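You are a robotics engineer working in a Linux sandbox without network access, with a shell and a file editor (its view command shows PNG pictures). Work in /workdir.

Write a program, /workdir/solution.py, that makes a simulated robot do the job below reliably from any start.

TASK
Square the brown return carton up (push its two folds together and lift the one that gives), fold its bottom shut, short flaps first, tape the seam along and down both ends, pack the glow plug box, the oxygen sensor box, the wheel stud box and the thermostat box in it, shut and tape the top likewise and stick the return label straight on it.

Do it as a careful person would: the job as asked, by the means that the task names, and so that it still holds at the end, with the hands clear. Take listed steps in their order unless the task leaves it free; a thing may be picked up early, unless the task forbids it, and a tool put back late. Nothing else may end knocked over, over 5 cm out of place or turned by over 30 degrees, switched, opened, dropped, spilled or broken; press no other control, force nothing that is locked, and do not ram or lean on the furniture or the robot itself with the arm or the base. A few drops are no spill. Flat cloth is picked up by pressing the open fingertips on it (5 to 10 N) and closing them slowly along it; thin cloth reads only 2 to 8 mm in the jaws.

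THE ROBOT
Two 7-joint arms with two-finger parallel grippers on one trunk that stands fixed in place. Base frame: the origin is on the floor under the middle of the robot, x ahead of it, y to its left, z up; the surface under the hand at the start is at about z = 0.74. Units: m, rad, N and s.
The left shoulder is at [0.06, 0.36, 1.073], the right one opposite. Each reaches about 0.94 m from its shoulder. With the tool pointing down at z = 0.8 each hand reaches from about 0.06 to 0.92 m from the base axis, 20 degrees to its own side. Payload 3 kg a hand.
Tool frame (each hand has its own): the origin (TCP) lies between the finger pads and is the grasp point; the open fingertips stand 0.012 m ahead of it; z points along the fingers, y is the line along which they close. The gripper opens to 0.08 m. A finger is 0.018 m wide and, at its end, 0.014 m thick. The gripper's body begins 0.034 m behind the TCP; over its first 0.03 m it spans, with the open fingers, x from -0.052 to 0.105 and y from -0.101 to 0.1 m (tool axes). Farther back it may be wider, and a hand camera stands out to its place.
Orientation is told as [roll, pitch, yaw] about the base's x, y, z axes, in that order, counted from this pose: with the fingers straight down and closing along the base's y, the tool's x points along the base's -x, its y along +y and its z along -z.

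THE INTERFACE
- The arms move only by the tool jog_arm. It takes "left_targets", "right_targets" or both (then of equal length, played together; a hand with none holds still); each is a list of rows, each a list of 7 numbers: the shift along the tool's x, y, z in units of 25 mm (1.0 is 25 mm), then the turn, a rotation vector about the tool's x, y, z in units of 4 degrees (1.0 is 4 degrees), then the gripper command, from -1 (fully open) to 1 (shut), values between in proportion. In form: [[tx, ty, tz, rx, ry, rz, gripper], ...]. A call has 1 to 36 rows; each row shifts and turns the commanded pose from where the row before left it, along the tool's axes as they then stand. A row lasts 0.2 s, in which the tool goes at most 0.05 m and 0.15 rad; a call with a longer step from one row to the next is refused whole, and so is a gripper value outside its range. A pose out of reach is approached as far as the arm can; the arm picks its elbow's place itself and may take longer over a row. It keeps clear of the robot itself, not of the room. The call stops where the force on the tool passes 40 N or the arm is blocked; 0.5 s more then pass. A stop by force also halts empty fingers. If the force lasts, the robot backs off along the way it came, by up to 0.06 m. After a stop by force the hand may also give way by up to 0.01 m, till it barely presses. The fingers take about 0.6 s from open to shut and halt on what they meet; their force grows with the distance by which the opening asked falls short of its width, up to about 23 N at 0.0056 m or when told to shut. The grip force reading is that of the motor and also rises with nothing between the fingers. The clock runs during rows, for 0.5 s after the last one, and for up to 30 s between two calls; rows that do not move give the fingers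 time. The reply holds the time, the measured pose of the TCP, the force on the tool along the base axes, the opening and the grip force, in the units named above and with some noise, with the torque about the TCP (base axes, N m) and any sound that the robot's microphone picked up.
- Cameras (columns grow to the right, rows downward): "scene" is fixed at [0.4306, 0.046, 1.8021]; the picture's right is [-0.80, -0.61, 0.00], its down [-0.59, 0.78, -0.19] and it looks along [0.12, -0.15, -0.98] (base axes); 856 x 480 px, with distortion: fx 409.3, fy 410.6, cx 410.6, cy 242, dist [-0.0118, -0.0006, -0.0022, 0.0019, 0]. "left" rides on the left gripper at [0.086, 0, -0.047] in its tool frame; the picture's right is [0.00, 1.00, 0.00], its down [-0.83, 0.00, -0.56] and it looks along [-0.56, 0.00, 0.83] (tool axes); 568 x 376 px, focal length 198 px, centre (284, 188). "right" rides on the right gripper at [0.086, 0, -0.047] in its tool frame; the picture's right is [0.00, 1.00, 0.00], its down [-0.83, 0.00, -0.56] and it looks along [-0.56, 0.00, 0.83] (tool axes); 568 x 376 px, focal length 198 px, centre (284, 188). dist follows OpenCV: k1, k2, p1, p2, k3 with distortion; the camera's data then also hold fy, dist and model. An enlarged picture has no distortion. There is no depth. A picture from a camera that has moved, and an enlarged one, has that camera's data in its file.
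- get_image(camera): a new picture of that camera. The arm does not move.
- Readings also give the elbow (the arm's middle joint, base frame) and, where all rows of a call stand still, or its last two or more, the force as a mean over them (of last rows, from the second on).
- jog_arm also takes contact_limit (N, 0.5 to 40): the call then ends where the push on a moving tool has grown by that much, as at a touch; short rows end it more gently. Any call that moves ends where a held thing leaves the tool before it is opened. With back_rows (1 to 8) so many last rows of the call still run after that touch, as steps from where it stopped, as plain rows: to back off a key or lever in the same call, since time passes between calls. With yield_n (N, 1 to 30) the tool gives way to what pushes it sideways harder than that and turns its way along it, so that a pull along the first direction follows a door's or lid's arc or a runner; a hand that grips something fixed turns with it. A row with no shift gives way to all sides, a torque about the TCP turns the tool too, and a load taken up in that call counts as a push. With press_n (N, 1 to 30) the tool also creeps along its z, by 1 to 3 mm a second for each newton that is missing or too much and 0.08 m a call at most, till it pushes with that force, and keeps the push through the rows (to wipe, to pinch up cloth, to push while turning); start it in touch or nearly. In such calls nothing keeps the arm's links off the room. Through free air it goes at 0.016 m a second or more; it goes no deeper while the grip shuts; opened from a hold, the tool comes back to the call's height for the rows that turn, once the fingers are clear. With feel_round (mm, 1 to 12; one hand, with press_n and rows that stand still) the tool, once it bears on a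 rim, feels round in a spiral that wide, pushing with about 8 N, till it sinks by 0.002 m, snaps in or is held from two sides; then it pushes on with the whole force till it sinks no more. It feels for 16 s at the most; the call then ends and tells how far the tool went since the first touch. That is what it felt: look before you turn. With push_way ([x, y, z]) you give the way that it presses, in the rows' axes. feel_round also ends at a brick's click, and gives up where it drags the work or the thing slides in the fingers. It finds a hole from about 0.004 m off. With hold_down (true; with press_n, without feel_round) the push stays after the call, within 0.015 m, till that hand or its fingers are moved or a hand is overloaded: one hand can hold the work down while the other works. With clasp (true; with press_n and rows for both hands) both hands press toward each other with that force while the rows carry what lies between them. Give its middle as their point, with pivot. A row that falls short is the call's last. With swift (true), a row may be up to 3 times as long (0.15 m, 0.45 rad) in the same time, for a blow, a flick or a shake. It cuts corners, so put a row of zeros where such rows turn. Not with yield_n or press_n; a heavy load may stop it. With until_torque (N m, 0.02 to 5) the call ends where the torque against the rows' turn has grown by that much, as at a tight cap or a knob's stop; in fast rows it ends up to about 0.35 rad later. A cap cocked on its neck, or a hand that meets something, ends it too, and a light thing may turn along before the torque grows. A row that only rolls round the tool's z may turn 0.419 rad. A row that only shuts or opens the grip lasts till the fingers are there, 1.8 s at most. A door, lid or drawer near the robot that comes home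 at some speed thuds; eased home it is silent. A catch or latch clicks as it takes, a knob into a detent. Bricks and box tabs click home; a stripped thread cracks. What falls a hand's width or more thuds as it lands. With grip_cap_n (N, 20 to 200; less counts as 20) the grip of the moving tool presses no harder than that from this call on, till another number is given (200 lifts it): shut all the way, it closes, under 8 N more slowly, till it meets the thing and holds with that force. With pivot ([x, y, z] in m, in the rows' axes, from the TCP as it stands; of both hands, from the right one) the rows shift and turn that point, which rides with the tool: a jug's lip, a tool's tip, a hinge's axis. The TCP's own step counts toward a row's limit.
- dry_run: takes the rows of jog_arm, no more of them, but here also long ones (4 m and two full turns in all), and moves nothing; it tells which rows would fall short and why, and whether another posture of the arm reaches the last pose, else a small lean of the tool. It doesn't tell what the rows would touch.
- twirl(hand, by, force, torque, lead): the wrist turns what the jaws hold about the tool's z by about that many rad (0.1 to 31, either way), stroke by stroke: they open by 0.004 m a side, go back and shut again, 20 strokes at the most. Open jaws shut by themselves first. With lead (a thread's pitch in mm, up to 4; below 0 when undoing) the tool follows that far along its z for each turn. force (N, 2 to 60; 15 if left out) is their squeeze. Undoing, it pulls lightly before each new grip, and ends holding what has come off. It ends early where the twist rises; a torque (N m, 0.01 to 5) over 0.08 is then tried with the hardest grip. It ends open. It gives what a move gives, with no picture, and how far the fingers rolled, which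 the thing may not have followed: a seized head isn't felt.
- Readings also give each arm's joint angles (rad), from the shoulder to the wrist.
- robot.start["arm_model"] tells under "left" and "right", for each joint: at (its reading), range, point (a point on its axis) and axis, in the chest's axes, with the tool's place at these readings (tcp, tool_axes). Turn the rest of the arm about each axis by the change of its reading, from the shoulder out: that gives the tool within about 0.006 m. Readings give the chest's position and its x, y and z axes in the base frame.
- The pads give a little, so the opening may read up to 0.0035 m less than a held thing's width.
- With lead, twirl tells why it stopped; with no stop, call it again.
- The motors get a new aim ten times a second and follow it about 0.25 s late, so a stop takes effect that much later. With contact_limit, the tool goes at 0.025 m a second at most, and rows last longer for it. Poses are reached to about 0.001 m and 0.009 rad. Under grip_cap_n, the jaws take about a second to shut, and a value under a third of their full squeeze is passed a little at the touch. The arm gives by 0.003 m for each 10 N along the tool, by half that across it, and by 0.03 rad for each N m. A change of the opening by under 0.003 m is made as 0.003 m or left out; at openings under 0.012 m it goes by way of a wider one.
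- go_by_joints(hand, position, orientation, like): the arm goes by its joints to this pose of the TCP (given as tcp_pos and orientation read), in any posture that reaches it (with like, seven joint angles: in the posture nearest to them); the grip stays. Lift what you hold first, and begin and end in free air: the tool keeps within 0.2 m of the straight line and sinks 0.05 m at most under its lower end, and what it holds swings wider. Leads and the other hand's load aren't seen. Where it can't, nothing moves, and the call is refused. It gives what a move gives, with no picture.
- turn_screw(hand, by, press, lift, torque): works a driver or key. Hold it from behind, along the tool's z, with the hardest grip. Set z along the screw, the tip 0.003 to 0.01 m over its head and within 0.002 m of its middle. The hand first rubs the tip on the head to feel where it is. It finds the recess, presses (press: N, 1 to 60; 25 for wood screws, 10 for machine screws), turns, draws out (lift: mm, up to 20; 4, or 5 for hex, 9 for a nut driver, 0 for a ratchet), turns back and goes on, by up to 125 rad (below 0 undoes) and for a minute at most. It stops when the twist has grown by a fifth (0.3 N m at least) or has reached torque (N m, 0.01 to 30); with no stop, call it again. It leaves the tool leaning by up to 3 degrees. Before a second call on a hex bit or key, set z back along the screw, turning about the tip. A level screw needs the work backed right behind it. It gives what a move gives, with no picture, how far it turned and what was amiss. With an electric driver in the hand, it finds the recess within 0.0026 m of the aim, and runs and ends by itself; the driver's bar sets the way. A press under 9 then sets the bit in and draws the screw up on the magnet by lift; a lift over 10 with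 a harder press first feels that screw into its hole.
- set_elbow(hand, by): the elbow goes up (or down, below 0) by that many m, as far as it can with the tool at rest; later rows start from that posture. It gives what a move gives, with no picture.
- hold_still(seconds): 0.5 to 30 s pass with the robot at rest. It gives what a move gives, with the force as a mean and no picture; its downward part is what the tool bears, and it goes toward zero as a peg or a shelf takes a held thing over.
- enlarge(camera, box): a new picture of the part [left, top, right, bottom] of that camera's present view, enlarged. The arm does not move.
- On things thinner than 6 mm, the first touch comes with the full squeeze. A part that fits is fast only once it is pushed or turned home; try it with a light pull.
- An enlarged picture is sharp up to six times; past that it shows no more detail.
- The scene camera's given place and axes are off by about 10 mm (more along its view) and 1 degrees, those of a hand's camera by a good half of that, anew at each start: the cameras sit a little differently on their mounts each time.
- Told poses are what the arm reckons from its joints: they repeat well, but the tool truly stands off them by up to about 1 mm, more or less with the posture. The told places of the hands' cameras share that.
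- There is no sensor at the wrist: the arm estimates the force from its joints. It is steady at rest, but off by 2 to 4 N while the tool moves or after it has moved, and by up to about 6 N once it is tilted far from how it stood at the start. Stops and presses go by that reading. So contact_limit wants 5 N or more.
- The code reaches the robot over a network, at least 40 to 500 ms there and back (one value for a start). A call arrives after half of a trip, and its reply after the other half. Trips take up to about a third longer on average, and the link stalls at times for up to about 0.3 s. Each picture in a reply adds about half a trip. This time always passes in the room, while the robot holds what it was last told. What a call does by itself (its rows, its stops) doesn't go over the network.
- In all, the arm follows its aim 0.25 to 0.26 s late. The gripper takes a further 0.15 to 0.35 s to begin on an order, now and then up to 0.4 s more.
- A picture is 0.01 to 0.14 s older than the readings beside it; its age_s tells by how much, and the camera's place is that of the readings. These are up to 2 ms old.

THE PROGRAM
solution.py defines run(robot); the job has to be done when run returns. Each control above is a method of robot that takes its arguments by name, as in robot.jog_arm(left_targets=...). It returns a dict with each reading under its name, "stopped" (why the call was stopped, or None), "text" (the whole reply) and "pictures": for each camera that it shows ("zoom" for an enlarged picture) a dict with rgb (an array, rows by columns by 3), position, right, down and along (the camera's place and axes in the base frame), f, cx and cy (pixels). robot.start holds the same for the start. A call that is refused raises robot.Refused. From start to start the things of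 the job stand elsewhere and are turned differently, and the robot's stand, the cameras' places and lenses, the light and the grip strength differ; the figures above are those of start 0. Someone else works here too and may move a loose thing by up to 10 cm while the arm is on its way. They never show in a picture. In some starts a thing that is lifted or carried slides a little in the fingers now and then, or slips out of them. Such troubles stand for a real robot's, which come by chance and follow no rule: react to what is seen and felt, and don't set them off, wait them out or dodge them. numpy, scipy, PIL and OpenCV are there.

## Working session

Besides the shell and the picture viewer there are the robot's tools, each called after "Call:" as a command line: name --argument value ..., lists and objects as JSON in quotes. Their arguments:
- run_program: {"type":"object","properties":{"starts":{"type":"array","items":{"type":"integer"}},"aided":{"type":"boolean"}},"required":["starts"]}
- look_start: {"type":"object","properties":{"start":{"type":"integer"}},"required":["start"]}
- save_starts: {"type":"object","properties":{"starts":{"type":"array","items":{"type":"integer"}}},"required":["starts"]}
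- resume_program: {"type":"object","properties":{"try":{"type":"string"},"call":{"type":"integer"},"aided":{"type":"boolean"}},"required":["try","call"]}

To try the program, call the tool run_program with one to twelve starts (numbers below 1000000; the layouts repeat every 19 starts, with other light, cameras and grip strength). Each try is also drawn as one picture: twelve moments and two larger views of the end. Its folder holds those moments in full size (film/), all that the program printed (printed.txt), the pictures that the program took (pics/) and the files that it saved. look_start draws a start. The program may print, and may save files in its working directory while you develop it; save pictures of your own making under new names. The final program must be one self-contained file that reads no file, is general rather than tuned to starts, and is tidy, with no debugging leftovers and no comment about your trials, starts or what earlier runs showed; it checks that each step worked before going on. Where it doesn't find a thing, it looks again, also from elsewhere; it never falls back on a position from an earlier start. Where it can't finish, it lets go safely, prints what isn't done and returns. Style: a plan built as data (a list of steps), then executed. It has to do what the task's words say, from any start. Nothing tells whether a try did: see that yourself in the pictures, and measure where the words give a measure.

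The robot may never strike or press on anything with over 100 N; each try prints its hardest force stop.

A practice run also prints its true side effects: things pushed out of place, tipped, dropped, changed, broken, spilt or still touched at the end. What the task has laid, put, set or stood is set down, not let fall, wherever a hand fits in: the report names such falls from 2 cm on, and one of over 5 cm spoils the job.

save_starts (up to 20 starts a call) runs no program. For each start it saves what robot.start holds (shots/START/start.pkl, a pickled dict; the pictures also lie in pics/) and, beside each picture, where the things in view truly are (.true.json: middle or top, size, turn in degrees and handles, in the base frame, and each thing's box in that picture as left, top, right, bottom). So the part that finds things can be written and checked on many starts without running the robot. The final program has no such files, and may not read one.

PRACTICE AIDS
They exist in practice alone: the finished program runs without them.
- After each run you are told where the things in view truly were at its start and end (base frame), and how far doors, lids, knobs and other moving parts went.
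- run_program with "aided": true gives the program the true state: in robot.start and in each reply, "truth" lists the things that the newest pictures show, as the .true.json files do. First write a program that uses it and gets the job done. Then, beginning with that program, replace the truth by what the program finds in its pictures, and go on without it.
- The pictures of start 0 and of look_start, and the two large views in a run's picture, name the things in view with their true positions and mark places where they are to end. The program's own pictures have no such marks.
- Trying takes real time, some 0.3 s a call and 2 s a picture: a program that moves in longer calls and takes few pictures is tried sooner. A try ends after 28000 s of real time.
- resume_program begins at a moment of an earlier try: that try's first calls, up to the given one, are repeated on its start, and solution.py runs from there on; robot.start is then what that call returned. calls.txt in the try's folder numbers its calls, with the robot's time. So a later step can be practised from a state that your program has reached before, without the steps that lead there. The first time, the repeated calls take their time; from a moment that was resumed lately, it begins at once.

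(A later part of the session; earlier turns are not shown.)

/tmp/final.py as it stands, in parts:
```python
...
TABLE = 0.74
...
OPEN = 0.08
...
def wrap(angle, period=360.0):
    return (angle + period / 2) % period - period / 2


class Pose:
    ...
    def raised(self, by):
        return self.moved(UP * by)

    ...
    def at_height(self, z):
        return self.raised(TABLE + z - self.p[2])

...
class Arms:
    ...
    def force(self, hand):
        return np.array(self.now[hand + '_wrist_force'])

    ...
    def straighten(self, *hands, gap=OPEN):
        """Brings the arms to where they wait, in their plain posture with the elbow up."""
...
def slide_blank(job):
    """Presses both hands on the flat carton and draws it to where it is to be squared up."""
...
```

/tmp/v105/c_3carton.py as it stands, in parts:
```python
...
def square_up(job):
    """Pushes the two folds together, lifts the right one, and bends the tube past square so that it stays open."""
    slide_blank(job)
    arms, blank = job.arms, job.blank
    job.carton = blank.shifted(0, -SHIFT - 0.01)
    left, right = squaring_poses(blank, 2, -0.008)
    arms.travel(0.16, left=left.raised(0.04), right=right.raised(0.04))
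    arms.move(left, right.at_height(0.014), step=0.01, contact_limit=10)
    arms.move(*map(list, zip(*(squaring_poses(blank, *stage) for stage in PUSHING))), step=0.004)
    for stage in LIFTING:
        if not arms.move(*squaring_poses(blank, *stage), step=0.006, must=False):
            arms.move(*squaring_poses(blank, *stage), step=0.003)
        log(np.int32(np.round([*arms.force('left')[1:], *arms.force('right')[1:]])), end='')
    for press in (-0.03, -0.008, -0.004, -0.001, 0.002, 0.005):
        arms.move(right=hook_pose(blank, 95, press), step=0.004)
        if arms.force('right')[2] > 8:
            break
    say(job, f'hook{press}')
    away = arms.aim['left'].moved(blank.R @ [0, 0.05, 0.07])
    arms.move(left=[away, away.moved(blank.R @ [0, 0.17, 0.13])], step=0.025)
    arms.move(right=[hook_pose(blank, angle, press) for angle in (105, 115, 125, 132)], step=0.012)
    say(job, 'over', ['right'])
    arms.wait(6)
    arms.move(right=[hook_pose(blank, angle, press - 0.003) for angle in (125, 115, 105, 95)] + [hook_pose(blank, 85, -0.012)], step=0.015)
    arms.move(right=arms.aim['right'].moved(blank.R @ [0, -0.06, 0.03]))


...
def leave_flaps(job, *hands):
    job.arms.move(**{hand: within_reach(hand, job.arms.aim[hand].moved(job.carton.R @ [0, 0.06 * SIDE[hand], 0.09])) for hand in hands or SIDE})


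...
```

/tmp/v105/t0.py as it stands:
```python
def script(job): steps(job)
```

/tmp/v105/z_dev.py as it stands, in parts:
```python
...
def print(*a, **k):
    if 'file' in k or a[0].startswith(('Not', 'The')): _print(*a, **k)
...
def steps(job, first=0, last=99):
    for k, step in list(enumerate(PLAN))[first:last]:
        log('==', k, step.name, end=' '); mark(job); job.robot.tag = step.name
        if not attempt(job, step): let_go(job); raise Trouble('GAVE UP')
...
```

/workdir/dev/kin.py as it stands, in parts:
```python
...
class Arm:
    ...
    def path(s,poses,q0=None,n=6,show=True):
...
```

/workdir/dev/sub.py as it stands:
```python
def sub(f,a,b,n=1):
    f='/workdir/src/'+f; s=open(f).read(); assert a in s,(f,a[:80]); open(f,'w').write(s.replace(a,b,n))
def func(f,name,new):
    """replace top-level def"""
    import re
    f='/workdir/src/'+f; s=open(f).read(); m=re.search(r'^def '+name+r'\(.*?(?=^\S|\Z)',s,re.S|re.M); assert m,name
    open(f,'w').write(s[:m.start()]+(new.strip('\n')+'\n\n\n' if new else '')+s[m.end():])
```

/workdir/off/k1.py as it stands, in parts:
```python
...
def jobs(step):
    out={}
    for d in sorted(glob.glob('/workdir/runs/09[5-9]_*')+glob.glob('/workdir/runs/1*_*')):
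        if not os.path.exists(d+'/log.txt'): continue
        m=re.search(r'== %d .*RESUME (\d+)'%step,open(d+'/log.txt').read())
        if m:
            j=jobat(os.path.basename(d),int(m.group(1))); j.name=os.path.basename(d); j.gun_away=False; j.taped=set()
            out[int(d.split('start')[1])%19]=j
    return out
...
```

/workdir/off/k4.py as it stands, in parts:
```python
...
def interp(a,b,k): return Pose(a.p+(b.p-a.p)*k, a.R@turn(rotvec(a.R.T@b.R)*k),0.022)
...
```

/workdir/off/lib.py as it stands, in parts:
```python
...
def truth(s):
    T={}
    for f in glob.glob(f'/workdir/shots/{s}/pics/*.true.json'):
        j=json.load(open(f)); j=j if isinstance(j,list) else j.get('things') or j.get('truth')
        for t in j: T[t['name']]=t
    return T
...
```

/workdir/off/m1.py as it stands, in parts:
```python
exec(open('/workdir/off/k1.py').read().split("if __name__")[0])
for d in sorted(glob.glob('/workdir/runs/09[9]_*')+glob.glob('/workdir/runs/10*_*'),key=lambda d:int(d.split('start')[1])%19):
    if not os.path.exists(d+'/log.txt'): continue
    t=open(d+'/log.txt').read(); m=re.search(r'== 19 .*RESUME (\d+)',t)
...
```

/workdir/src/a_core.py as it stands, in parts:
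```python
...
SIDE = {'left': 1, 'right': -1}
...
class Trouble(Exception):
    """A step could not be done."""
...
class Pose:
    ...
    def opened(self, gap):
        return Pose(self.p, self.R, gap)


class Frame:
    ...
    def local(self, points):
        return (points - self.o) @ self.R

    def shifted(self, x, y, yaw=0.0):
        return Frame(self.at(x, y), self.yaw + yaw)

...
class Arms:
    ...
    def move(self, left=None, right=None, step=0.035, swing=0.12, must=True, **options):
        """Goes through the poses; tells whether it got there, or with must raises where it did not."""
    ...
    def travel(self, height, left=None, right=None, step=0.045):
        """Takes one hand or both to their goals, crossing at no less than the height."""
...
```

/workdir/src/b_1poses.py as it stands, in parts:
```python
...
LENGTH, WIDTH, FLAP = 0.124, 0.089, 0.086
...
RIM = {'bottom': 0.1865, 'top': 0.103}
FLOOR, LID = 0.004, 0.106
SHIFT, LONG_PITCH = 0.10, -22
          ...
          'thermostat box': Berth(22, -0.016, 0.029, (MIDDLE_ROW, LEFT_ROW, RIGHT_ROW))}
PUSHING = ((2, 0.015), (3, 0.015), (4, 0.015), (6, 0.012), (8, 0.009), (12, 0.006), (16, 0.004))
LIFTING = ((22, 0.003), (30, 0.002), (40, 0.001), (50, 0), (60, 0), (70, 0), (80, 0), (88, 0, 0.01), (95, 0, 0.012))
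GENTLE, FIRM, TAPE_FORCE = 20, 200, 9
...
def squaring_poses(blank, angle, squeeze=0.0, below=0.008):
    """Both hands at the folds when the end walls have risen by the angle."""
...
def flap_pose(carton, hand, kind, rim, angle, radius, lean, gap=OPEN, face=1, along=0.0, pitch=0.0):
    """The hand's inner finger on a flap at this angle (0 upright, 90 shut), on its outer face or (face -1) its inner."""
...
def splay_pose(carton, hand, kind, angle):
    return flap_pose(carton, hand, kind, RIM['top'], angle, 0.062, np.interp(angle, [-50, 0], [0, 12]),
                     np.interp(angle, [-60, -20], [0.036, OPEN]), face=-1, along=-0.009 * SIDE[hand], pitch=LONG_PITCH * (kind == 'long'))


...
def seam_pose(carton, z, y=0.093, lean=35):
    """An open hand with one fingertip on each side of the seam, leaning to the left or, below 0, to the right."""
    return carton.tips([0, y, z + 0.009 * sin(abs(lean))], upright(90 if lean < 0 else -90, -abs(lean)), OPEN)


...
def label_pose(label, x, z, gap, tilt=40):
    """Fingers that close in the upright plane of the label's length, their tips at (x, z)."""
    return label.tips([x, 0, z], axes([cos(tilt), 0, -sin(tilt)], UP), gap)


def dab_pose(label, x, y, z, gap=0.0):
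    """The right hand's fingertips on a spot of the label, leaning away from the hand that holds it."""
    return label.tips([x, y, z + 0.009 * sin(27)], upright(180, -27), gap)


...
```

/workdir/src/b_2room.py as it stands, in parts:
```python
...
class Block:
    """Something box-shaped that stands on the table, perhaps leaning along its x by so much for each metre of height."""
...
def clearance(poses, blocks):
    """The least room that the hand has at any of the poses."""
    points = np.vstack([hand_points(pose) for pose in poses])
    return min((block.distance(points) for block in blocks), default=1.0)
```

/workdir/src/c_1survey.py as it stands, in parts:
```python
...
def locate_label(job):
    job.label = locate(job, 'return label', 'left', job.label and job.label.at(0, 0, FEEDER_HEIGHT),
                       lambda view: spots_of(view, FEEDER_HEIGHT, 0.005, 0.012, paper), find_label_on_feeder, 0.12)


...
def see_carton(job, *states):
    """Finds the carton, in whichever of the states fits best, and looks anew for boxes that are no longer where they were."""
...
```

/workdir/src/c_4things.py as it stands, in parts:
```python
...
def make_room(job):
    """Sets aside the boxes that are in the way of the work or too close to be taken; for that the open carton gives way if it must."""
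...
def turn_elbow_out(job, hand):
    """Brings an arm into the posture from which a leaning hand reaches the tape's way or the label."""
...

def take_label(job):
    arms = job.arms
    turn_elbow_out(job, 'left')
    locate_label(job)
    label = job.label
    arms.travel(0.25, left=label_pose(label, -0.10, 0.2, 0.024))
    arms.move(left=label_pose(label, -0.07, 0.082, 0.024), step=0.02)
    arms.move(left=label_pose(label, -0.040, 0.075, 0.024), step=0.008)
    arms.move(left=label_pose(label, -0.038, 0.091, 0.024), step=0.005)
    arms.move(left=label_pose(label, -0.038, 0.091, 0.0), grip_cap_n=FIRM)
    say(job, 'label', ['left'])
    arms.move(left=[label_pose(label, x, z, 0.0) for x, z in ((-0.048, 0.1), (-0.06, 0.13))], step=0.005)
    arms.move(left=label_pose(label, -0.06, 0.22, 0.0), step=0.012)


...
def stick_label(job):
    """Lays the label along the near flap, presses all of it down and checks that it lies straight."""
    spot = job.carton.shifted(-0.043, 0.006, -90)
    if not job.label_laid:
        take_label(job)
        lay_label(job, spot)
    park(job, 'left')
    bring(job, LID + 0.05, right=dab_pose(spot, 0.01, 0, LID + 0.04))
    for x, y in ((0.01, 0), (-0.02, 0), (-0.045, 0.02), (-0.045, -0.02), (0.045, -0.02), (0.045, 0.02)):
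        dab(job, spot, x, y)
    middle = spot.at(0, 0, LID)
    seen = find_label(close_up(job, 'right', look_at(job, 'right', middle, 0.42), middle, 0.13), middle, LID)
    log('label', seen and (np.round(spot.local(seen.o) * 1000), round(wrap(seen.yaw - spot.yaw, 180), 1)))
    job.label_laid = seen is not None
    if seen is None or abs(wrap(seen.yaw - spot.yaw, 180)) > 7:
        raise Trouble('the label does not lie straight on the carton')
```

```bash
cd /workdir && sed -n 1,125p src/z_dev.py | cut -c1-260; cat src/B src/tid.py
```

```text
# ---------------------------------------------------------------- DEV
import pickle, traceback
ARM_MODEL = {'left': {'axis': [[0.0, 0.0, -1.0], [0.2298, 0.9732, 0.0], [0.0344, -0.0081, -0.9994], [0.309, 0.9511, 0.0029], [-0.8424, 0.2722, 0.4651], [0.3071, 0.9517, -0.0007], [0.0015, 0.0003, 1.0]], 'point': [[0.06, 0.36, 0.0], [0.06, 0.36, 0.0], [0.0491, 
KEEP = True
def log(*a, **k):
    with open('log.txt', 'a') as f: print(*a, file=f, **k)
class Spy:
    """Counts calls, logs moves."""
    def __init__(s, robot): s._r = robot; s.n = 0; s.Refused = robot.Refused; s.start = dict(robot.start); s.start.setdefault('arm_model', ARM_MODEL); s.truth = {}; s.k = 0; s.read = {}; s.tag = ''; s.note(robot.start)
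    def note(s, o):
        for t in o.get('truth') or []:
            n = t['name'].replace('brown return ', ''); old = s.truth.get(n); s.truth[n] = t
            if old and 'centre' in t and (n == 'carton' and not s.tag.startswith(('square', 'stand', 'lay')) or 'carton' not in n) and not any(0.001 < r.get(h+'_finger_gap', 0) and r[h+'_gripper_force'] > 8 for h in SIDE for r in (o, s.read)) and 'label' not i
                log(f'#{s.n}   MOVED', n, np.int32(np.subtract(t['centre'], old['centre'])*1000), round(t['yaw']-old['yaw']))
    def __getattr__(s, name):
        def call(**kw):
            try: o = getattr(s._r, name)(**kw)
            except s.Refused as e: log('   REFUSED', name, str(e)[:200]); raise
            s.n += 1; s.note(o); s.last = o
            if 'left_tcp_pos' in o: s.read = o
            if name in ('get_image', 'enlarge') and KEEP:
                d = {k: v for k, v in {**s.read, **o}.items() if k != 'pictures'}; (p,) = o['pictures'].values(); d['pic'] = dict(p, rgb=cv2.imencode('.png', p['rgb'])[1]); d['kw'] = kw; d['all'] = dict(s.truth); d['tag'] = s.tag
                pickle.dump(d, open(f'p{s.n:04d}.pkl', 'wb'))
            extra = [l for l in o['text'].split('\n') if l and not l.startswith(('t:', 'left_', 'right_', 'chest', 'stops so', 'left joints allow', 'right joints allow', 'every row', 'heard: rip'))]
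            if extra and name not in ('get_image', 'enlarge', 'set_elbow'): log(f'#{s.n}   !{name}', ' | '.join(x.split('; the commanded')[0].replace('the force on the tool', 'F').replace('(the readings are from after the stop)', '') for x in extra)[:200])
            return o
        return call
def say(job, tag, hands=('left', 'right')):
    A = job.arms; s = f'#{job.robot.n} t={A.now["t"]:.0f} {tag}'
    for h in hands:
        e = (A.pose(h).p-A.aim[h].p)*1000
        s += f' | {h[0]} e={np.round(e).astype(int).tolist()} F={np.round(A.force(h)).astype(int).tolist()} g={A.gap(h)*1000:.1f}' + (f'/{A.now[h+"_gripper_force"]:.0f}' if 0.001 < A.gap(h) < 0.07 else '')
    log(s.replace(', ', ','), '@@', *[np.round(A.now[h+'_joint angles'], 1).tolist() for h in hands])
def snap(job, name=None, at=None, size=0.5, cam='scene', show=('carton',)):
    R = job.robot
    o = R.get_image(camera=cam); p = o['pictures'][cam]; T = o.get('truth') or []
    if at is not None and name:
        d = at-p['position']; z = d@p['along']; u, v = p['cx']+p['f']*(d@p['right'])/z, p['cy']+p['f']*(d@p['down'])/z; half = p['f']*size/2/z; H, W = p['rgb'].shape[:2]
        p = R.enlarge(camera=cam, box=[int(x) for x in (max(0, u-half*W/H), max(0, v-half), min(W, u+half*W/H), min(H, v+half))])['pictures']['zoom']
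    if name: cv2.imwrite(name+'.png', p['rgb'][:, :, ::-1] if cam == 'scene' else p['rgb'][::-1, ::-1, ::-1])
    s = []
    for t in T:
        n = t['name']
        if not any(w in n for w in show) or 'feeder' in n or ('inside' in n and 'inside' not in show): continue
        if 'now' in t:
            if abs(t['now']) > 2.5 and not n.endswith(('back wall', 'right wall')): s.append(''.join(w[0] for w in n.split()[3:])+'=%.0f' % t['now'])
        else:
            c = np.array(t.get('centre') or t['top']); c = job.carton.local(c) if getattr(job, 'carton', None) else c
            if c[1] < 0.2 or 'box' not in n or 'all' in show: s.append(f"{n.replace('brown return ', '').replace('carton in', 'in').split()[0]}={np.round(c*1000).astype(int).tolist()}/{t['yaw']:.0f}/{t.get('tilt', '')}")
    log(f'#{R.n}   S', name or '', ' '.join(sorted(s)).replace(', ', ','))
def keep(job, hand, tag):
    R = job.robot; t = R.tag; R.tag = tag; R.get_image(camera=hand); R.tag = t; p = job.arms.pose(hand)
    for n, t in R.truth.items():
        if n in BOXES or 'gun' in n:
            d = (np.array(t['centre'])-p.p) @ p.R*1000
            if np.linalg.norm(d) < 70:
                if tag == 'grasp': R.rel = d
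                elif np.abs(d-R.rel).max() > 4: log(f'#{R.n}   SLID', n, np.round(d-R.rel), 'tilt', t.get('tilt'))
def mark(job): log('RESUME', job.robot.n, 't=%.1f' % job.arms.now['t']); pickle.dump({k: plain(v) for k, v in vars(job).items() if k not in ('robot', 'arms', 'overview')}, open(f'job{job.robot.n}.pkl', 'wb'))
def plain(v):
    if isinstance(v, Frame): return f'Frame({v.o[:2].tolist()}, {float(v.yaw)})'
    if isinstance(v, Block): return f'Block({plain(v.frame)}, {v.size.tolist()}, {v.lean})'
    if isinstance(v, Pose): return f'Pose({v.p.tolist()}, np.array({v.R.tolist()}), {v.gap})'
    if isinstance(v, np.ndarray): return f'np.array({v.tolist()})'
    if isinstance(v, tuple): return '(' + ''.join(plain(x) + ', ' for x in v) + ')'
    if isinstance(v, np.floating): return repr(float(v))
    if isinstance(v, dict): return '{' + ', '.join(f'{k!r}: {plain(x)}' for k, x in v.items()) + '}'
    return repr(v)
def check(job, name, found, note):
    t = job.robot.truth.get({'tape gun': 'red tape gun', 'flat carton': 'carton'}.get(name, name)); f = getattr(found, 'frame', found)
    s = f'#{job.robot.n}   see {name} {note or ""}'
    if f is None: return log(s, 'NONE')
    if isinstance(f, Pose): return log(s, 'from home', np.int32(job.gun.local(f.p)*1000), 'yaw %.0f tilt %.0f' % (np.arctan2(f.R[1, 0], f.R[0, 0])/D, np.arccos(f.R[2, 2])/D), t and ('err', np.int32((f.p-t['centre'])*1000).tolist(), t['tilt']))
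    if note == 'packed': return log(s, t and (np.round(f.local(np.array(t['centre']))*1000), round(wrap(t['yaw']-f.yaw, 90)), t.get('tilt')))
    if name in BOXES and tuple(found.size) != BOXES[name]: s += ' FACE'
    if t:
        e = (f.o[:2]-t['centre'][:2])*1000; dy = wrap(f.yaw-t['yaw'], 90)
        if note == 'packed': s += f" z={(t['centre'][2]-TABLE)*1000:.0f} tilt={t.get('tilt', '')}"
        if np.abs(e).max() > 3 or abs(dy) > 3 or note == 'packed' or 'FACE' in s: log(s, 'err', np.round(e), round(dy))
    elif note == 'packed' or 'FACE' in s: log(s)
def check_carton(job, state, carton=None, share=0, skew=0, angles=0):
    T = job.robot.truth; M = job.robot.__dict__.setdefault('fits', [])
    if carton is None:
        log([s for st, s, _ in M if st == state][0], 'fits', [('*' if st == state else '') + '%.3f' % sh for st, _, sh in M]); M.clear(); return
    s = f'#{job.robot.n}   {state}: {np.round(job.station.local(carton.o)[:2]*1000)} {carton.yaw-job.station.yaw:.0f} skew {skew*1000:.0f}'
    t = T.get('carton inside')
    if t:
        s += f" err {np.round((carton.o[:2]-(t.get('centre') or t['top'])[:2])*1000)} {wrap(carton.yaw-t['yaw'], 90):.1f} | "
        s += ' '.join(''.join(w[0] for w in n.split()[1:])+'=%.0f' % t['now'] for n, t in sorted(T.items()) if 'now' in t and abs(t['now']) > 2.5 and not n.endswith(('back wall', 'right wall')) and not ('top' in state and 'bottom' in n))
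    M.append((state, s, share))
def tired(job, step, trouble):
    M = job.robot.__dict__.setdefault('fits', [])
    if M: log('  fits', [(st, round(sh, 3)) for st, _, sh in M], M[0][1]); M.clear()
    key = step.name, str(trouble)[:22]; job.robot.seen = getattr(job.robot, '__dict__').get('seen', []) + [key]
    if job.robot.seen.count(key) >= 4 and 'left the tool' not in str(trouble): raise RuntimeError('TIRED')
_print = print
def print(*a, **k):
    if 'file' in k or a[0].startswith(('Not', 'The')): _print(*a, **k)
STATE = None
def run(robot):
    job = Job(Spy(robot))
    if STATE:
        for k, v in STATE.items(): setattr(job, k, eval(v))
    try: script(job)
    except Exception: log(traceback.format_exc()[-500:]); snap(job, 'fail', (job.carton or Frame((0.6, -0.1), 0)).at(0, 0, 0.1), 0.7, show=('carton', 'box', 'gun'))
    log('END', job.robot.n, 't=%.0f' % job.arms.now['t'])
def steps(job, first=0, last=99):
    for k, step in list(enumerate(PLAN))[first:last]:
        log('==', k, step.name, end=' '); mark(job); job.robot.tag = step.name
        if not attempt(job, step): let_go(job); raise Trouble('GAVE UP')
MISHAPS = []
def mishap(job, k, way=None):
    key = (job.state.split()[0], k); arms = job.arms
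    if MISHAPS and MISHAPS[0] == key:
        MISHAPS.pop(0); rng = np.random.default_rng(job.robot.n); hand = 'right'
        if way: arms.move(right=way[:rng.integers(2, 6)], step=0.03, swing=0.14)
        if k in BOXES:
            hand = 'left'; x, y = [(0.115, 0.165), (0.115, 0.165), (-0.1, 0.185), (0.0, 0.215)][rng.integers(4)]
            if job.carton.at(x, y)[0] < job.front + 0.06: x, y = 0, 0.215
            arms.travel(0.24, left=inside_pose(job.carton, x, y, 0.23, 20))
        arms.move(**{hand: arms.aim[hand].opened(OPEN)}); arms.wait(1); raise Trouble('INJECTED %s %s: the held thing left the tool' % key)
#!/bin/bash
# build: B [dev script ...]
cd /workdir/src; cat a_core.py b_*.py c_*.py z_dev.py "$@" > ../solution.py; python3 -c "import ast;ast.parse(open('/workdir/solution.py').read())"
IDS = {0: (0.4306, 0.046), 1: (0.4748, 0.2234), 2: (0.2494, 0.2952), 3: (0.0142, 0.4328), 4: (0.2901, -0.0374), 5: (0.356, -0.0436), 6: (0.2742, 0.1583), 7: (0.139, 0.1573), 8: (0.5834, -0.3735), 9: (0.2205, 0.3118), 10: (0.506, -0.0597), 11: (0.1852, -0.0632), 12: (0.391, 0.097), 13: (0.5066, -0.2815), 14: (0.423, 0.1032), 15: (0.275, 0.0082), 16: (0.5302, 0.1412), 17: (0.2817, 0.143), 18: (0.4383, -0.0606)}
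def start_id(job): p = job.robot.start["pictures"]["scene"]["position"][:2]; return min(IDS, key=lambda s: np.abs(np.subtract(IDS[s], p)).sum())
```

```bash
cd /workdir && python3 - <<'E'
exec(open('/workdir/dev/sub.py').read())
func('c_3carton.py','true_up','''def push_carton(job, end, goal):
    """Slides the standing carton sideways to the goal, and turns it to suit, by closing in on both end walls."""
    def at(frame, off, z=RIM[end] - 0.025):
        return {hand: seam_pose(frame, z, side * (LENGTH + 0.008 + off), 25 * side) for hand, side in SIDE.items()}

    job.arms.travel(RIM[end] + 0.12, **at(job.carton, 0.025, RIM[end] + 0.03))
    job.arms.move(**at(job.carton, 0.012), step=0.02)
    for off in (0.005, 0.0, 0.015):
        job.arms.move(**at(goal, off), step=0.005, swing=0.04)
        say(job, 'push %s' % off)
    leave_flaps(job)
    job.carton = goal
    see_carton(job, job.state)


def true_up(job, end):
    """Brings the standing carton back in line with the station, if need be."""
    ahead, aside, _ = job.station.local(job.carton.o)
    if abs(job.carton.yaw - job.station.yaw) > 5 or abs(aside) > 0.015:
        push_carton(job, end, job.station.shifted(ahead, 0))
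''')
sub('b_1poses.py','''def dab_pose(label,''','''def picking_way(label):
    """Down in front of the feeder, onto the label's free end, and up with that."""
    return [label_pose(label, x, z, 0.024) for x, z in ((-0.10, 0.2), (-0.07, 0.082), (-0.04, 0.075), (-0.038, 0.091))]


def dab_pose(label,''')
func('c_4things.py','take_label','''def clear_the_feeder(job):
    """Pushes the carton to the right if it is in the way of the hand that takes the label; tells whether it was."""
    def clear(far):
        return clearance(picking_way(job.label), [Block(job.carton.shifted(0, -far), (2 * WIDTH, 2 * LENGTH, LID))]) > 0.008

    if clear(0):
        return False
    push_carton(job, 'top', job.carton.shifted(0, -0.01 - next(filter(clear, np.arange(0.01, 0.07, 0.01)), 0.07)))
    return True


def take_label(job):
    arms = job.arms
    for _ in range(3):
        turn_elbow_out(job, 'left')
        locate_label(job)
        if not clear_the_feeder(job):
            break
    else:
        raise Trouble('the carton is in the way of the label')
    above, *way = picking_way(job.label)
    arms.travel(0.25, left=above)
    for pose, step in zip(way, (0.02, 0.008, 0.005)):
        arms.move(left=pose, step=step)
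    arms.move(left=way[-1].opened(0.0), grip_cap_n=FIRM)
    say(job, 'label', ['left'])
    arms.move(left=[label_pose(job.label, x, z, 0.0) for x, z in ((-0.048, 0.1), (-0.06, 0.13))], step=0.005)
    arms.move(left=label_pose(job.label, -0.06, 0.22, 0.0), step=0.012)
''')
E
sed -n '/def straighten/,/^    def [a-z]*(/p' src/a_core.py | head -30; sed -n '/^def bring/,/^def close_up/p' src/c_1survey.py; sed -n '/^def locate(/,/^def locate_box/p' src/c_1survey.py; sed -n '/^def notice_changes/,$p' src/c_1survey.py; sed -n '/^def leave_flaps/,/^def /p' src/c_3carton.py
```

```text
    def straighten(self, *hands, gap=OPEN):
        """Brings the arms to where they wait, in their plain posture with the elbow up."""
        self.travel(0.33, **{hand: READY[hand].opened(gap) for hand in hands})
        for hand in hands:
            if np.abs(self.joints(hand)[[2, 4]]).max() > 0.25:
                self.shift_elbow(hand)
                self.swing_to(hand, READY[hand])
def bring(job, height=0.36, **goals):
    away = {hand: goal for hand, goal in goals.items() if np.linalg.norm(job.arms.aim[hand].p - goal.p) > 0.003}
    if away:
        job.arms.travel(height, **away)


def park(job, *hands):
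    bring(job, **{hand: PARK[hand] for hand in hands or SIDE})


def look(job, hand):
    return View(job.robot.get_image(camera=hand)['pictures'][hand], *job.cameras[hand])


def look_at(job, hand, *lookout):
    """A picture of a spot with one hand, the other being out of its way."""
    park(job, *(other for other in SIDE if other != hand))
    bring(job, **{hand: lookout_pose(hand, *lookout)})
    return look(job, hand)


def close_up(job, hand, view, spot, reach):
def locate(job, name, hand, last, spots, find, reach):
    """Looks for a thing where it last was, and then from several places over the table."""
    lookouts = [(np.array([job.front + 0.22, y, TABLE]), 0.52, yaw) for y, yaw in SEARCH[hand]]
    for lookout in lookouts if last is None else [(last, 0.32 + reach / 2), *lookouts]:
        view = look_at(job, hand, *lookout)
        for spot in sorted(spots(view), key=lambda spot: np.linalg.norm(spot - lookout[0])):
            found = find(close_up(job, hand, view, spot, reach), spot)
            if found:
                check(job, name, found, lookout[1:] if len(lookout) > 2 and last is not None else '')
                return found
    raise Trouble(f'the {name} is nowhere to be seen')


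def locate_box(job, name):
def notice_changes(job):
    view = look(job, 'left') if job.boxes else None
    for name, box in list(job.boxes.items()):
        seen = find_box(view, name, box.frame.o, least=0.7)
        if view.shows(box.corners()).all() and not (seen and agree(seen.frame, box.frame, 90, 1.6)):
            log('changed', name)
            locate_box(job, name)
    park(job)


def leave_flaps(job, *hands):
    job.arms.move(**{hand: within_reach(hand, job.arms.aim[hand].moved(job.carton.R @ [0, 0.06 * SIDE[hand], 0.09])) for hand in hands or SIDE})


def tow_carton(job, goal):
```

```bash
cd /workdir && python3 - <<'E'
exec(open('/workdir/dev/sub.py').read())
sub('c_4things.py',"""        return False
    push_carton(job, 'top',""","""        return False
    job.arms.straighten(*SIDE)
    push_carton(job, 'top',""")
sub('c_4things.py','''    spot = job.carton.shifted(-0.043, 0.006, -90)
    if not job.label_laid:''','''    spot = job.carton.shifted(-0.043, 0.008, -90)
    if not job.label_laid:''')
sub('c_4things.py','''    log('label', seen and (np.round(spot.local(seen.o) * 1000), round(wrap(seen.yaw - spot.yaw, 180), 1)))
    job.label_laid = seen is not None
    if seen is None or abs(wrap(seen.yaw - spot.yaw, 180)) > 7:''','''    job.label_laid = seen is not None
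    see_carton(job, job.state)
    log('label', seen and (np.round(job.carton.local(seen.o) * 1000), round(wrap(seen.yaw - job.carton.yaw + 90, 180), 1)))
    if seen is None or abs(wrap(seen.yaw - job.carton.yaw + 90, 180)) > 7:''')
import glob,re,os
rows=[]
for d in glob.glob('/workdir/runs/09[5-9]_*')+glob.glob('/workdir/runs/10*_*'):
    if not os.path.exists(d+'/log.txt'): continue
    t=open(d+'/log.txt').read()
    a=re.search(r'top open: (\[.*?\] -?\d+).*\| (.*) fits',t); b=re.search(r'top wide open: (\[.*?\] -?\d+).*\| (.*) fits',t)
    if a and b: rows.append((int(d.split('start')[1])%19,d.split('start')[1],*[re.sub(r' +',' ',x).replace('.','').replace('tf','') for x in (a.group(1),a.group(2),'->',b.group(1),b.group(2))]))
for r in sorted(rows): print(*r)
E
```

```text
0 171 [-3 4] 2 lw=89 -> [ 15 -10] 2 b=-52 f=-39 l=-46 lw=89 r=-44
0 228 [-1 3] 2 lw=88 -> [-1 7] 2 b=-53 f=-42 l=-45 lw=88 r=-45
1 172 [-7 -1] 2 lw=89 -> [-10 11] 1 b=-53 f=-42 l=-44 lw=89 r=-46
1 210 [-5 4] 2 lw=89 -> [ 30 -12] -3 b=-51 f=-34 l=-45 lw=89 r=-42
1 248 [-6 0] 1 lw=88 -> [-10 -3] 1 b=-52 f=-42 l=-45 lw=88 r=-44
2 154 [-6 0] 1 lw=88 -> [ 9 -5] 1 b=-52 f=-39 l=-45 lw=88 r=-44
2 173 [-6 -0] 1 lw=88 -> [-6 16] -0 b=-53 f=-42 l=-45 lw=88 r=-46
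2 211 [-3 2] 2 lw=88 -> [3 9] 2 b=-54 f=-42 l=-45 lw=88 r=-46
2 230 [-1 1] 2 lw=88 -> [-6 -1] 2 b=-53 f=-43 l=-46 lw=88 r=-45
3 155 [-5 -2] 2 lw=89 -> [-11 2] 1 b=-55 f=-44 l=-46 lw=89 r=-46
3 174 [-5 -3] 1 lw=88 -> [-14 10] 1 b=-54 f=-43 l=-44 lw=88 r=-46
3 231 [-3 -2] 1 lw=88 -> [ 9 -4] 1 b=-52 f=-40 l=-46 lw=88 r=-45
4 156 [-4 -1] 2 lw=88 -> [-3 2] 2 b=-54 f=-42 l=-46 lw=88 r=-46
4 175 [ 0 -0] 5 lw=91 -> [ 5 -2] 5 b=-53 f=-41 l=-46 lw=91 r=-45
4 232 [-4 -2] 2 lw=88 -> [-11 -3] 1 b=-53 f=-43 l=-45 lw=88 r=-45
5 157 [-2 -0] 3 lw=89 -> [-4 -2] 3 b=-53 f=-43 l=-46 lw=89 r=-45
5 176 [-3 1] 2 lw=88 -> [-10 -3] 2 b=-53 f=-42 l=-46 lw=88 r=-44
5 233 [-2 1] 1 lw=88 -> [-12 7] 1 b=-54 f=-44 l=-45 lw=88 r=-46
5 252 [-3 3] 1 lw=88 -> [10 -2] 0 b=-53 f=-40 l=-46 lw=88 r=-44
6 158 [-7 1] 2 lw=89 -> [ 4 -1] 2 b=-52 f=-39 l=-45 lw=89 r=-44
6 177 [-4 -1] 1 lw=88 -> [-48 0] -8 b=-22 f=-40 l=-45 lw=88 r=-46
6 196 [-5 -0] 2 lw=89 -> [ 5 -5] 2 b=-53 f=-41 l=-46 lw=89 r=-46
6 234 [-0 3] 2 lw=88 -> [13 8] 2 b=-53 f=-41 l=-45 lw=88 r=-46
6 253 [-3 3] 2 lw=88 -> [11 8] 2 b=-53 f=-40 l=-45 lw=88 r=-46
7 140 [-5 -2] 2 lw=89 -> [-2 -4] 1 b=-53 f=-42 l=-46 lw=89 r=-45
7 159 [-1 0] 2 lw=89 -> [ 3 -9] 2 b=-54 f=-42 l=-47 lw=89 r=-45
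7 197 [-3 1] 2 lw=88 -> [1 3] 1 b=-53 f=-42 l=-45 lw=88 r=-46
7 254 [-2 1] 2 lw=88 -> [ 6 -1] 2 b=-53 f=-42 l=-46 lw=88 r=-45
8 141 [-2 2] 2 lw=89 -> [-10 1] 2 b=-53 f=-42 l=-45 lw=89 r=-45
8 179 [-4 3] 2 lw=89 -> [10 -1] 2 b=-53 f=-39 l=-46 lw=89 r=-45
8 198 [-4 1] 2 lw=88 -> [-2 -7] 1 b=-52 f=-41 l=-45 lw=88 r=-44
8 255 [-2 1] 2 lw=88 -> [-11 12] 2 b=-54 f=-43 l=-44 lw=88 r=-45
9 161 [-6 3] 1 lw=88 -> [6 4] 1 b=-53 f=-41 l=-45 lw=88 r=-46
9 199 [-1 4] 2 lw=88 r=6 -> [ 1 -6] 1 b=-53 f=-42 l=-46 lw=88 r=-44
9 218 [-3 4] 3 lw=89 -> [11 7] 2 b=-53 f=-40 l=-45 lw=89 r=-46
10 162 [-3 -2] 2 lw=89 -> [-19 -16] -3 b=-54 f=-43 l=-46 lw=89 r=-46
10 200 [-1 2] 2 lw=89 -> [15 4] 2 b=-53 f=-40 l=-45 lw=89 r=-46
10 257 [-3 2] 1 lw=88 -> [3 0] 1 b=-53 f=-41 l=-45 lw=88 r=-45
11 144 [-3 -2] 1 lw=88 -> [ 18 -16] -0 b=-52 f=-37 l=-45 lw=88 r=-44
11 163 [-8 -0] 1 lw=88 -> [ -0 -10] 1 b=-52 f=-40 l=-46 lw=88 r=-43
11 201 [-3 0] 1 lw=88 -> [-12 -3] 1 b=-53 f=-43 l=-46 lw=88 r=-46
11 220 [1 3] 3 lw=90 -> [-8 10] 4 b=-53 f=-43 l=-44 lw=90 r=-46
11 258 [-5 -0] 1 lw=88 -> [14 -9] -0 b=-52 f=-39 l=-46 lw=88 r=-45
12 145 [-2 -2] 2 lw=88 -> [-7 4] 2 b=-53 f=-42 l=-44 lw=88 r=-46
12 202 [-5 3] 2 lw=88 -> [-20 8] 2 b=-53 f=-43 l=-45 lw=88 r=-45
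12 259 [-4 -2] 2 lw=88 -> [-4 6] 1 b=-53 f=-42 l=-45 lw=88 r=-45
13 146 [-3 0] 2 lw=88 -> [ 13 -11] 2 b=-52 f=-38 l=-45 lw=88 r=-44
13 203 [-3 1] 1 lw=88 -> [4 5] 1 b=-52 f=-41 l=-44 lw=88 r=-45
13 260 [-1 4] 2 lw=89 -> [15 8] 2 b=-52 f=-38 l=-45 lw=89 r=-44
14 204 [-0 4] 2 lw=88 -> [7 1] 2 b=-53 f=-42 l=-46 lw=88 r=-45
14 223 [-2 1] 3 lw=89 -> [-11 12] 3 b=-53 f=-42 l=-44 lw=89 r=-46
14 261 [-2 -1] 3 lw=89 -> [ 8 13] 3 b=-52 f=-40 l=-44 lw=89 r=-46
15 167 [-4 1] 2 lw=88 -> [-0 2] 2 b=-53 f=-41 l=-45 lw=88 r=-45
15 224 [-3 3] 1 lw=89 -> [1 6] 1 b=-52 f=-42 l=-44 lw=89 r=-45
16 225 [-2 3] 1 lw=88 -> [-19 15] -2 b=-54 f=-43 l=-44 lw=88 r=-46
16 263 [-2 0] 1 lw=88 -> [-0 10] 1 b=-53 f=-41 l=-44 lw=88 r=-45
17 169 [-4 1] 1 lw=88 -> [1 9] 1 b=-53 f=-42 l=-44 lw=88 r=-46
17 226 [-8 2] 1 lw=88 -> [-23 8] 0 b=-54 f=-44 l=-46 lw=88 r=-46
18 170 [-3 2] 2 lw=89 -> [ 5 -6] 2 b=-52 f=-41 l=-46 lw=89 r=-44
18 208 [-2 5] 3 lw=89 -> [24 1] 0 b=-52 f=-36 l=-46 lw=89 r=-44
```

```bash
cd /workdir && python3 - <<'E'
exec(open('/workdir/dev/sub.py').read())
func('b_1poses.py','splay_pose','''def splay_pose(carton, hand, kind, angle):
    """The finger that bends a flap outward also slides down it, which keeps the light carton on the table."""
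    radius, lean, gap = np.interp(angle, [-50, 0], [0.051, 0.07]), np.interp(angle, [-50, 0], [0, 12]), np.interp(angle, [-60, -20], [0.036, OPEN])
    return flap_pose(carton, hand, kind, RIM['top'], angle, radius, lean, gap, face=-1, along=-0.009 * SIDE[hand], pitch=LONG_PITCH * (kind == 'long'))
''')
E
cat > src/t10.py <<'E'
def script(job):
    steps(job, 0, 3); make_room(job); job.arms.straighten(*SIDE); slide_blank(job)
    arms, blank = job.arms, job.blank; t = job.robot.truth.get('carton'); log('> blank err', t and np.round(blank.local(np.array(t['centre'])) * 1000, 1))
    left, right = squaring_poses(blank, 2, -0.008)
    arms.travel(0.16, left=left.raised(0.04), right=right.raised(0.04))
    arms.move(left, right.at_height(0.014), step=0.01, contact_limit=10)
    for stage in [(2, s) for s in (-0.004, 0, 0.003, 0.006, 0.009, 0.012)] + list(PUSHING):
        l, r = squaring_poses(blank, *stage)
        if stage[0] == 2: r = r.at_height(np.interp(stage[1], [-0.008, 0.015], [0.014, r.p[2] - TABLE]))
        ok = arms.move(l, r, step=0.004, must=False); job.robot.get_image(camera='scene'); w = job.robot.truth.get('carton left wall') or job.robot.truth.get('carton back wall')
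        log('>', stage, ok, np.int32(np.round([*arms.force('left')[1:], *arms.force('right')[1:]])), 'e', [round((arms.pose(h).p - arms.aim[h].p)[1] * 1000) for h in SIDE], 'z', round((r.p[2] - TABLE) * 1000, 1), w['now'])
E
src/B t10.py
```

```text
(no output)
```

Call:
run_program --starts '[272,267]' --aided true

```text
start 272: the program ran to its end; ended at 140 s after 116 calls; force stops 3, the hardest at 42 N; side effects: pr carton is still touched; pr carton right is still touched; pr carton back is still touched; pr carton left is still touched; picture: runs/111_start272/film.png
truly, at the start (base frame, m): glow plug box middle [0.305, 0.076, 0.754], turned 73.0 degrees; brown return carton inside top [0.36, -0.196, 0.828], turned -87.0 degrees; oxygen sensor box middle [0.425, 0.05, 0.762], turned -93.0 degrees; wheel stud box middle [0.359, 0.182, 0.76], turned -179.0 degrees; thermostat box middle [0.408, 0.255, 0.765], turned 1.0 degrees; return label middle [0.555, 0.095, 0.815], turned -90.0 degrees; brown return carton back top flap middle [0.508, -0.357, 0.752], turned to 0.0 degrees (shut 90.0, open 0.0); brown return carton back wall middle [0.415, -0.363, 0.752], turned to 178.0 degrees (shut 90.0, open 0.0); label feeder middle [0.581, 0.095, 0.777], turned -90.0 degrees; brown return carton front top flap middle [0.498, -0.187, 0.742], turned to 0.0 degrees (shut 90.0, open 0.0); red tape gun middle [0.463, -0.588, 0.769], turned 5.0 degrees; brown return carton left top flap middle [0.492, -0.153, 0.749], turned to 0.0 degrees (shut 90.0, open 0.0); leaflet middle [0.829, -0.25, 0.873], turned -90.0 degrees; brown return carton back bottom flap middle [0.321, -0.368, 0.752], turned to 0.0 degrees (shut 90.0, open 0.0); water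 pump box middle [0.86, 0.27, 0.805], turned -85.0 degrees; brown return carton left wall middle [0.402, -0.158, 0.749], turned to 2.0 degrees (shut 90.0, open 0.0)
truly, at the end (base frame, m): brown return carton middle [0.393, -0.142, 0.742], turned -88.0 degrees; glow plug box middle [0.305, 0.076, 0.754], turned 73.0 degrees; brown return carton inside top [0.348, -0.144, 0.828], turned -88.0 degrees; oxygen sensor box middle [0.51, 0.258, 0.762], turned -93.0 degrees; wheel stud box middle [0.359, 0.182, 0.76], turned -179.0 degrees; thermostat box middle [0.408, 0.255, 0.765], turned 1.0 degrees; return label middle [0.555, 0.095, 0.815], turned -90.0 degrees; brown return carton left wall middle [0.392, -0.105, 0.765], turned to 13.5 degrees (shut 90.0, open 0.0); brown return carton right wall middle [0.398, -0.346, 0.762], turned to 13.5 degrees (shut 90.0, open 0.0); brown return carton left top flap middle [0.482, -0.102, 0.765], turned to 0.0 degrees (shut 90.0, open 0.0); brown return carton back wall middle [0.397, -0.308, 0.785], turned to 166.5 degrees (shut 90.0, open 0.0); brown return carton left bottom flap middle [0.302, -0.107, 0.765], turned to 0.0 degrees (shut 90.0, open 0.0); brown return carton right bottom flap middle [0.308, -0.348, 0.762], turned to -0.0 degrees (shut 90.0, open 0.0); brown return carton right top flap middle [0.488, -0.343, 0.762], turned to -0.0 degrees (shut 90.0, open 0.0); brown return carton front top flap middle [0.487, -0.14, 0.742], turned to 0.0 degrees (shut 90.0, open 0.0); brown return carton back bottom flap middle [0.304, -0.31, 0.785], turned to 0.0 degrees (shut 90.0, open 0.0)
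truly, parts that move: brown return carton back top flap turns from 90 (shut) to 0 (open) degrees: 0 at the start, 0 to 0 on the way, 0 at the end; brown return carton back wall turns from 90 (shut) to 0 (open) degrees: 178 at the start, 166.5 to 178 on the way, 166.5 at the end; brown return carton front top flap turns from 90 (shut) to 0 (open) degrees: 0 at the start, 0 to 0 on the way, 0 at the end; brown return carton left top flap turns from 90 (shut) to 0 (open) degrees: 0 at the start, 0 to 0 on the way, 0 at the end; brown return carton back bottom flap turns from 90 (shut) to 0 (open) degrees: 0 at the start, 0 to 0 on the way, 0 at the end; brown return carton left wall turns from 90 (shut) to 0 (open) degrees: 2 at the start, 2 to 13.5 on the way, 13.5 at the end; brown return carton right bottom flap turns from 90 (shut) to 0 (open) degrees: -0 at the start, -0 to -0 on the way, -0 at the end; brown return carton left bottom flap turns from 90 (shut) to 0 (open) degrees: 0 at the start, 0 to 0 on the way, 0 at the end

start 267: the program ran to its end; ended at 131 s after 116 calls; force stops 0; side effects: pr carton right is still touched; pr carton left is still touched; picture: runs/111_start267/film.png
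truly, at the start (base frame, m): brown return carton middle [0.7, -0.065, 0.742], turned -90.0 degrees; glow plug box middle [0.552, 0.184, 0.754], turned 175.0 degrees; brown return carton inside top [0.655, -0.065, 0.828], turned -90.0 degrees; oxygen sensor box middle [0.688, 0.144, 0.762], turned -120.0 degrees; wheel stud box middle [0.594, 0.322, 0.76], turned -155.0 degrees; thermostat box middle [0.68, 0.349, 0.765], turned -151.0 degrees; return label middle [0.805, 0.195, 0.815], turned -90.0 degrees; brown return carton back bottom flap middle [0.606, -0.235, 0.752], turned to 0.0 degrees (shut 90.0, open 0.0); brown return carton back wall middle [0.7, -0.235, 0.752], turned to 178.0 degrees (shut 90.0, open 0.0); brown return carton front bottom flap middle [0.606, -0.065, 0.742], turned to 0.0 degrees (shut 90.0, open 0.0); brown return carton left bottom flap middle [0.61, -0.03, 0.749], turned to 0.0 degrees (shut 90.0, open 0.0); brown return carton left wall middle [0.7, -0.03, 0.749], turned to 2.0 degrees (shut 90.0, open 0.0); brown return carton back top flap middle [0.794, -0.235, 0.752], turned to 0.0 degrees (shut 90.0, open 0.0); brown return carton front top flap middle [0.794, -0.065, 0.742], turned to 0.0 degrees (shut 90.0, open 0.0); brown return carton left top flap middle [0.79, -0.03, 0.749], turned to 0.0 degrees (shut 90.0, open 0.0); label feeder middle [0.831, 0.195, 0.777], turned -90.0 degrees
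truly, at the end (base frame, m): brown return carton middle [0.623, -0.061, 0.747], turned -88.0 degrees; glow plug box middle [0.552, 0.184, 0.754], turned 175.0 degrees; brown return carton inside top [0.579, -0.06, 0.833], turned -88.0 degrees; oxygen sensor box middle [0.799, 0.34, 0.762], turned -120.0 degrees; wheel stud box middle [0.594, 0.322, 0.76], turned -155.0 degrees; thermostat box middle [0.68, 0.349, 0.765], turned -151.0 degrees; return label middle [0.805, 0.195, 0.815], turned -90.0 degrees; brown return carton left wall middle [0.622, -0.024, 0.765], turned to 10.6 degrees (shut 90.0, open 0.0); brown return carton right wall middle [0.632, -0.264, 0.77], turned to 10.6 degrees (shut 90.0, open 0.0); brown return carton left top flap middle [0.712, -0.02, 0.765], turned to 0.0 degrees (shut 90.0, open 0.0); brown return carton back wall middle [0.63, -0.227, 0.788], turned to 169.4 degrees (shut 90.0, open 0.0); brown return carton right top flap middle [0.722, -0.26, 0.77], turned to -0.0 degrees (shut 90.0, open 0.0); brown return carton left bottom flap middle [0.532, -0.027, 0.765], turned to 0.0 degrees (shut 90.0, open 0.0); brown return carton right bottom flap middle [0.542, -0.268, 0.77], turned to -0.0 degrees (shut 90.0, open 0.0); brown return carton front top flap middle [0.717, -0.057, 0.747], turned to 0.0 degrees (shut 90.0, open 0.0); brown return carton back top flap middle [0.724, -0.223, 0.788], turned to 0.0 degrees (shut 90.0, open 0.0)
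truly, parts that move: brown return carton back bottom flap turns from 90 (shut) to 0 (open) degrees: 0 at the start, 0 to 0 on the way, 0 at the end; brown return carton back wall turns from 90 (shut) to 0 (open) degrees: 178 at the start, 169.4 to 178 on the way, 169.4 at the end; brown return carton front bottom flap turns from 90 (shut) to 0 (open) degrees: 0 at the start, 0 to 0 on the way, 0 at the end; brown return carton left bottom flap turns from 90 (shut) to 0 (open) degrees: 0 at the start, 0 to 0 on the way, 0 at the end; brown return carton left wall turns from 90 (shut) to 0 (open) degrees: 2 at the start, 2 to 10.6 on the way, 10.6 at the end; brown return carton back top flap turns from 90 (shut) to 0 (open) degrees: 0 at the start, 0 to 0 on the way, 0 at the end; brown return carton front top flap turns from 90 (shut) to 0 (open) degrees: 0 at the start, 0 to 0 on the way, 0 at the end; brown return carton left top flap turns from 90 (shut) to 0 (open) degrees: 0 at the start, 0 to 0 on the way, 0 at the end
```

```bash
cd /workdir && grep -h "^>\|Error" runs/111_*/log.txt
```

```text
> blank err [-0.9 -0.1  2. ]
> (2, -0.004) True [-1  1 -2 -1] e [-1, -2] z 14.0 2.0
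> (2, 0) True [-1 -1 -1 -2] e [-1, -1] z 14.0 2.0
> (2, 0.003) True [ 3 -1 -3 -1] e [1, -2] z 14.0 2.0
> (2, 0.006) True [ 8  1 -7 -1] e [3, -6] z 14.0 2.0
> (2, 0.009) True [ 16   3 -14  -1] e [6, -9] z 14.0 2.0
> (2, 0.012) True [ 22   4 -18  -3] e [9, -12] z 13.9 2.0
> (2, 0.015) True [ 25   5 -25  -2] e [12, -14] z 13.9 2.2
> (3, 0.015) True [ 25   5 -24  -1] e [12, -14] z 16.9 3.1
> (4, 0.015) True [ 25   5 -25  -1] e [12, -14] z 19.9 4.0
> (6, 0.012) True [ 20   3 -19   0] e [10, -11] z 25.8 5.7
> (8, 0.009) True [ 15   2 -13   1] e [7, -8] z 31.7 7.6
> (12, 0.006) True [ 9 -2 -9 -1] e [4, -6] z 43.3 10.6
> (16, 0.004) True [ 7  0 -8 -1] e [2, -5] z 54.9 10.6
> blank err [-0.9 -0.9  2. ]
> (2, -0.004) True [ 0 -1  2 -1] e [0, 1] z 14.0 2.0
> (2, 0) True [ 1  0  1 -2] e [0, 0] z 14.0 2.0
> (2, 0.003) True [ 5  0 -4 -2] e [2, -1] z 14.0 2.0
> (2, 0.006) True [ 12   3 -12  -2] e [5, -4] z 14.0 2.0
> (2, 0.009) True [ 21   8 -20  -1] e [8, -7] z 14.0 2.2
> (2, 0.012) True [ 30  11 -28   0] e [11, -10] z 13.9 2.1
> (2, 0.015) False [ 3  1  0 -1] e [0, 0] z 13.9 2.0
> (3, 0.015) False [ 2  0  0 -1] e [0, 0] z 16.9 2.0
> (4, 0.015) False [ 3  1 -2  0] e [0, 0] z 19.9 2.0
> (6, 0.012) True [ 31   5 -28   1] e [11, -10] z 25.8 4.1
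> (8, 0.009) True [ 23   2 -22   1] e [8, -7] z 31.7 6.1
> (12, 0.006) True [ 14   0 -15   1] e [5, -5] z 43.3 10.0
> (16, 0.004) True [ 11  -1 -12   0] e [3, -3] z 54.9 13.5
```

```bash
cd /workdir && python3 - <<'E'
exec(open('/workdir/dev/sub.py').read())
sub('b_1poses.py','PUSHING = ((2, 0.015), (3, 0.015),','PUSHING = ((3, 0.015),')
sub('c_3carton.py','''    arms.move(*map(list, zip(*(squaring_poses(blank, *stage) for stage in PUSHING))), step=0.004)
''','''    free = arms.force('left') - arms.force('right')
    for squeeze in (0.006, 0.009, 0.011, 0.013, 0.015):
        arms.move(*squaring_poses(blank, 2, squeeze), step=0.004)
        if (arms.force('left') - arms.force('right') - free) @ blank.R[:, 1] / 2 > 22:
            break
    say(job, f'squeeze {squeeze}')
    arms.move(*map(list, zip(*(squaring_poses(blank, angle, min(most, squeeze)) for angle, most in PUSHING))), step=0.004)
''')
E
src/B t0.py
```

```text
(no output)
```

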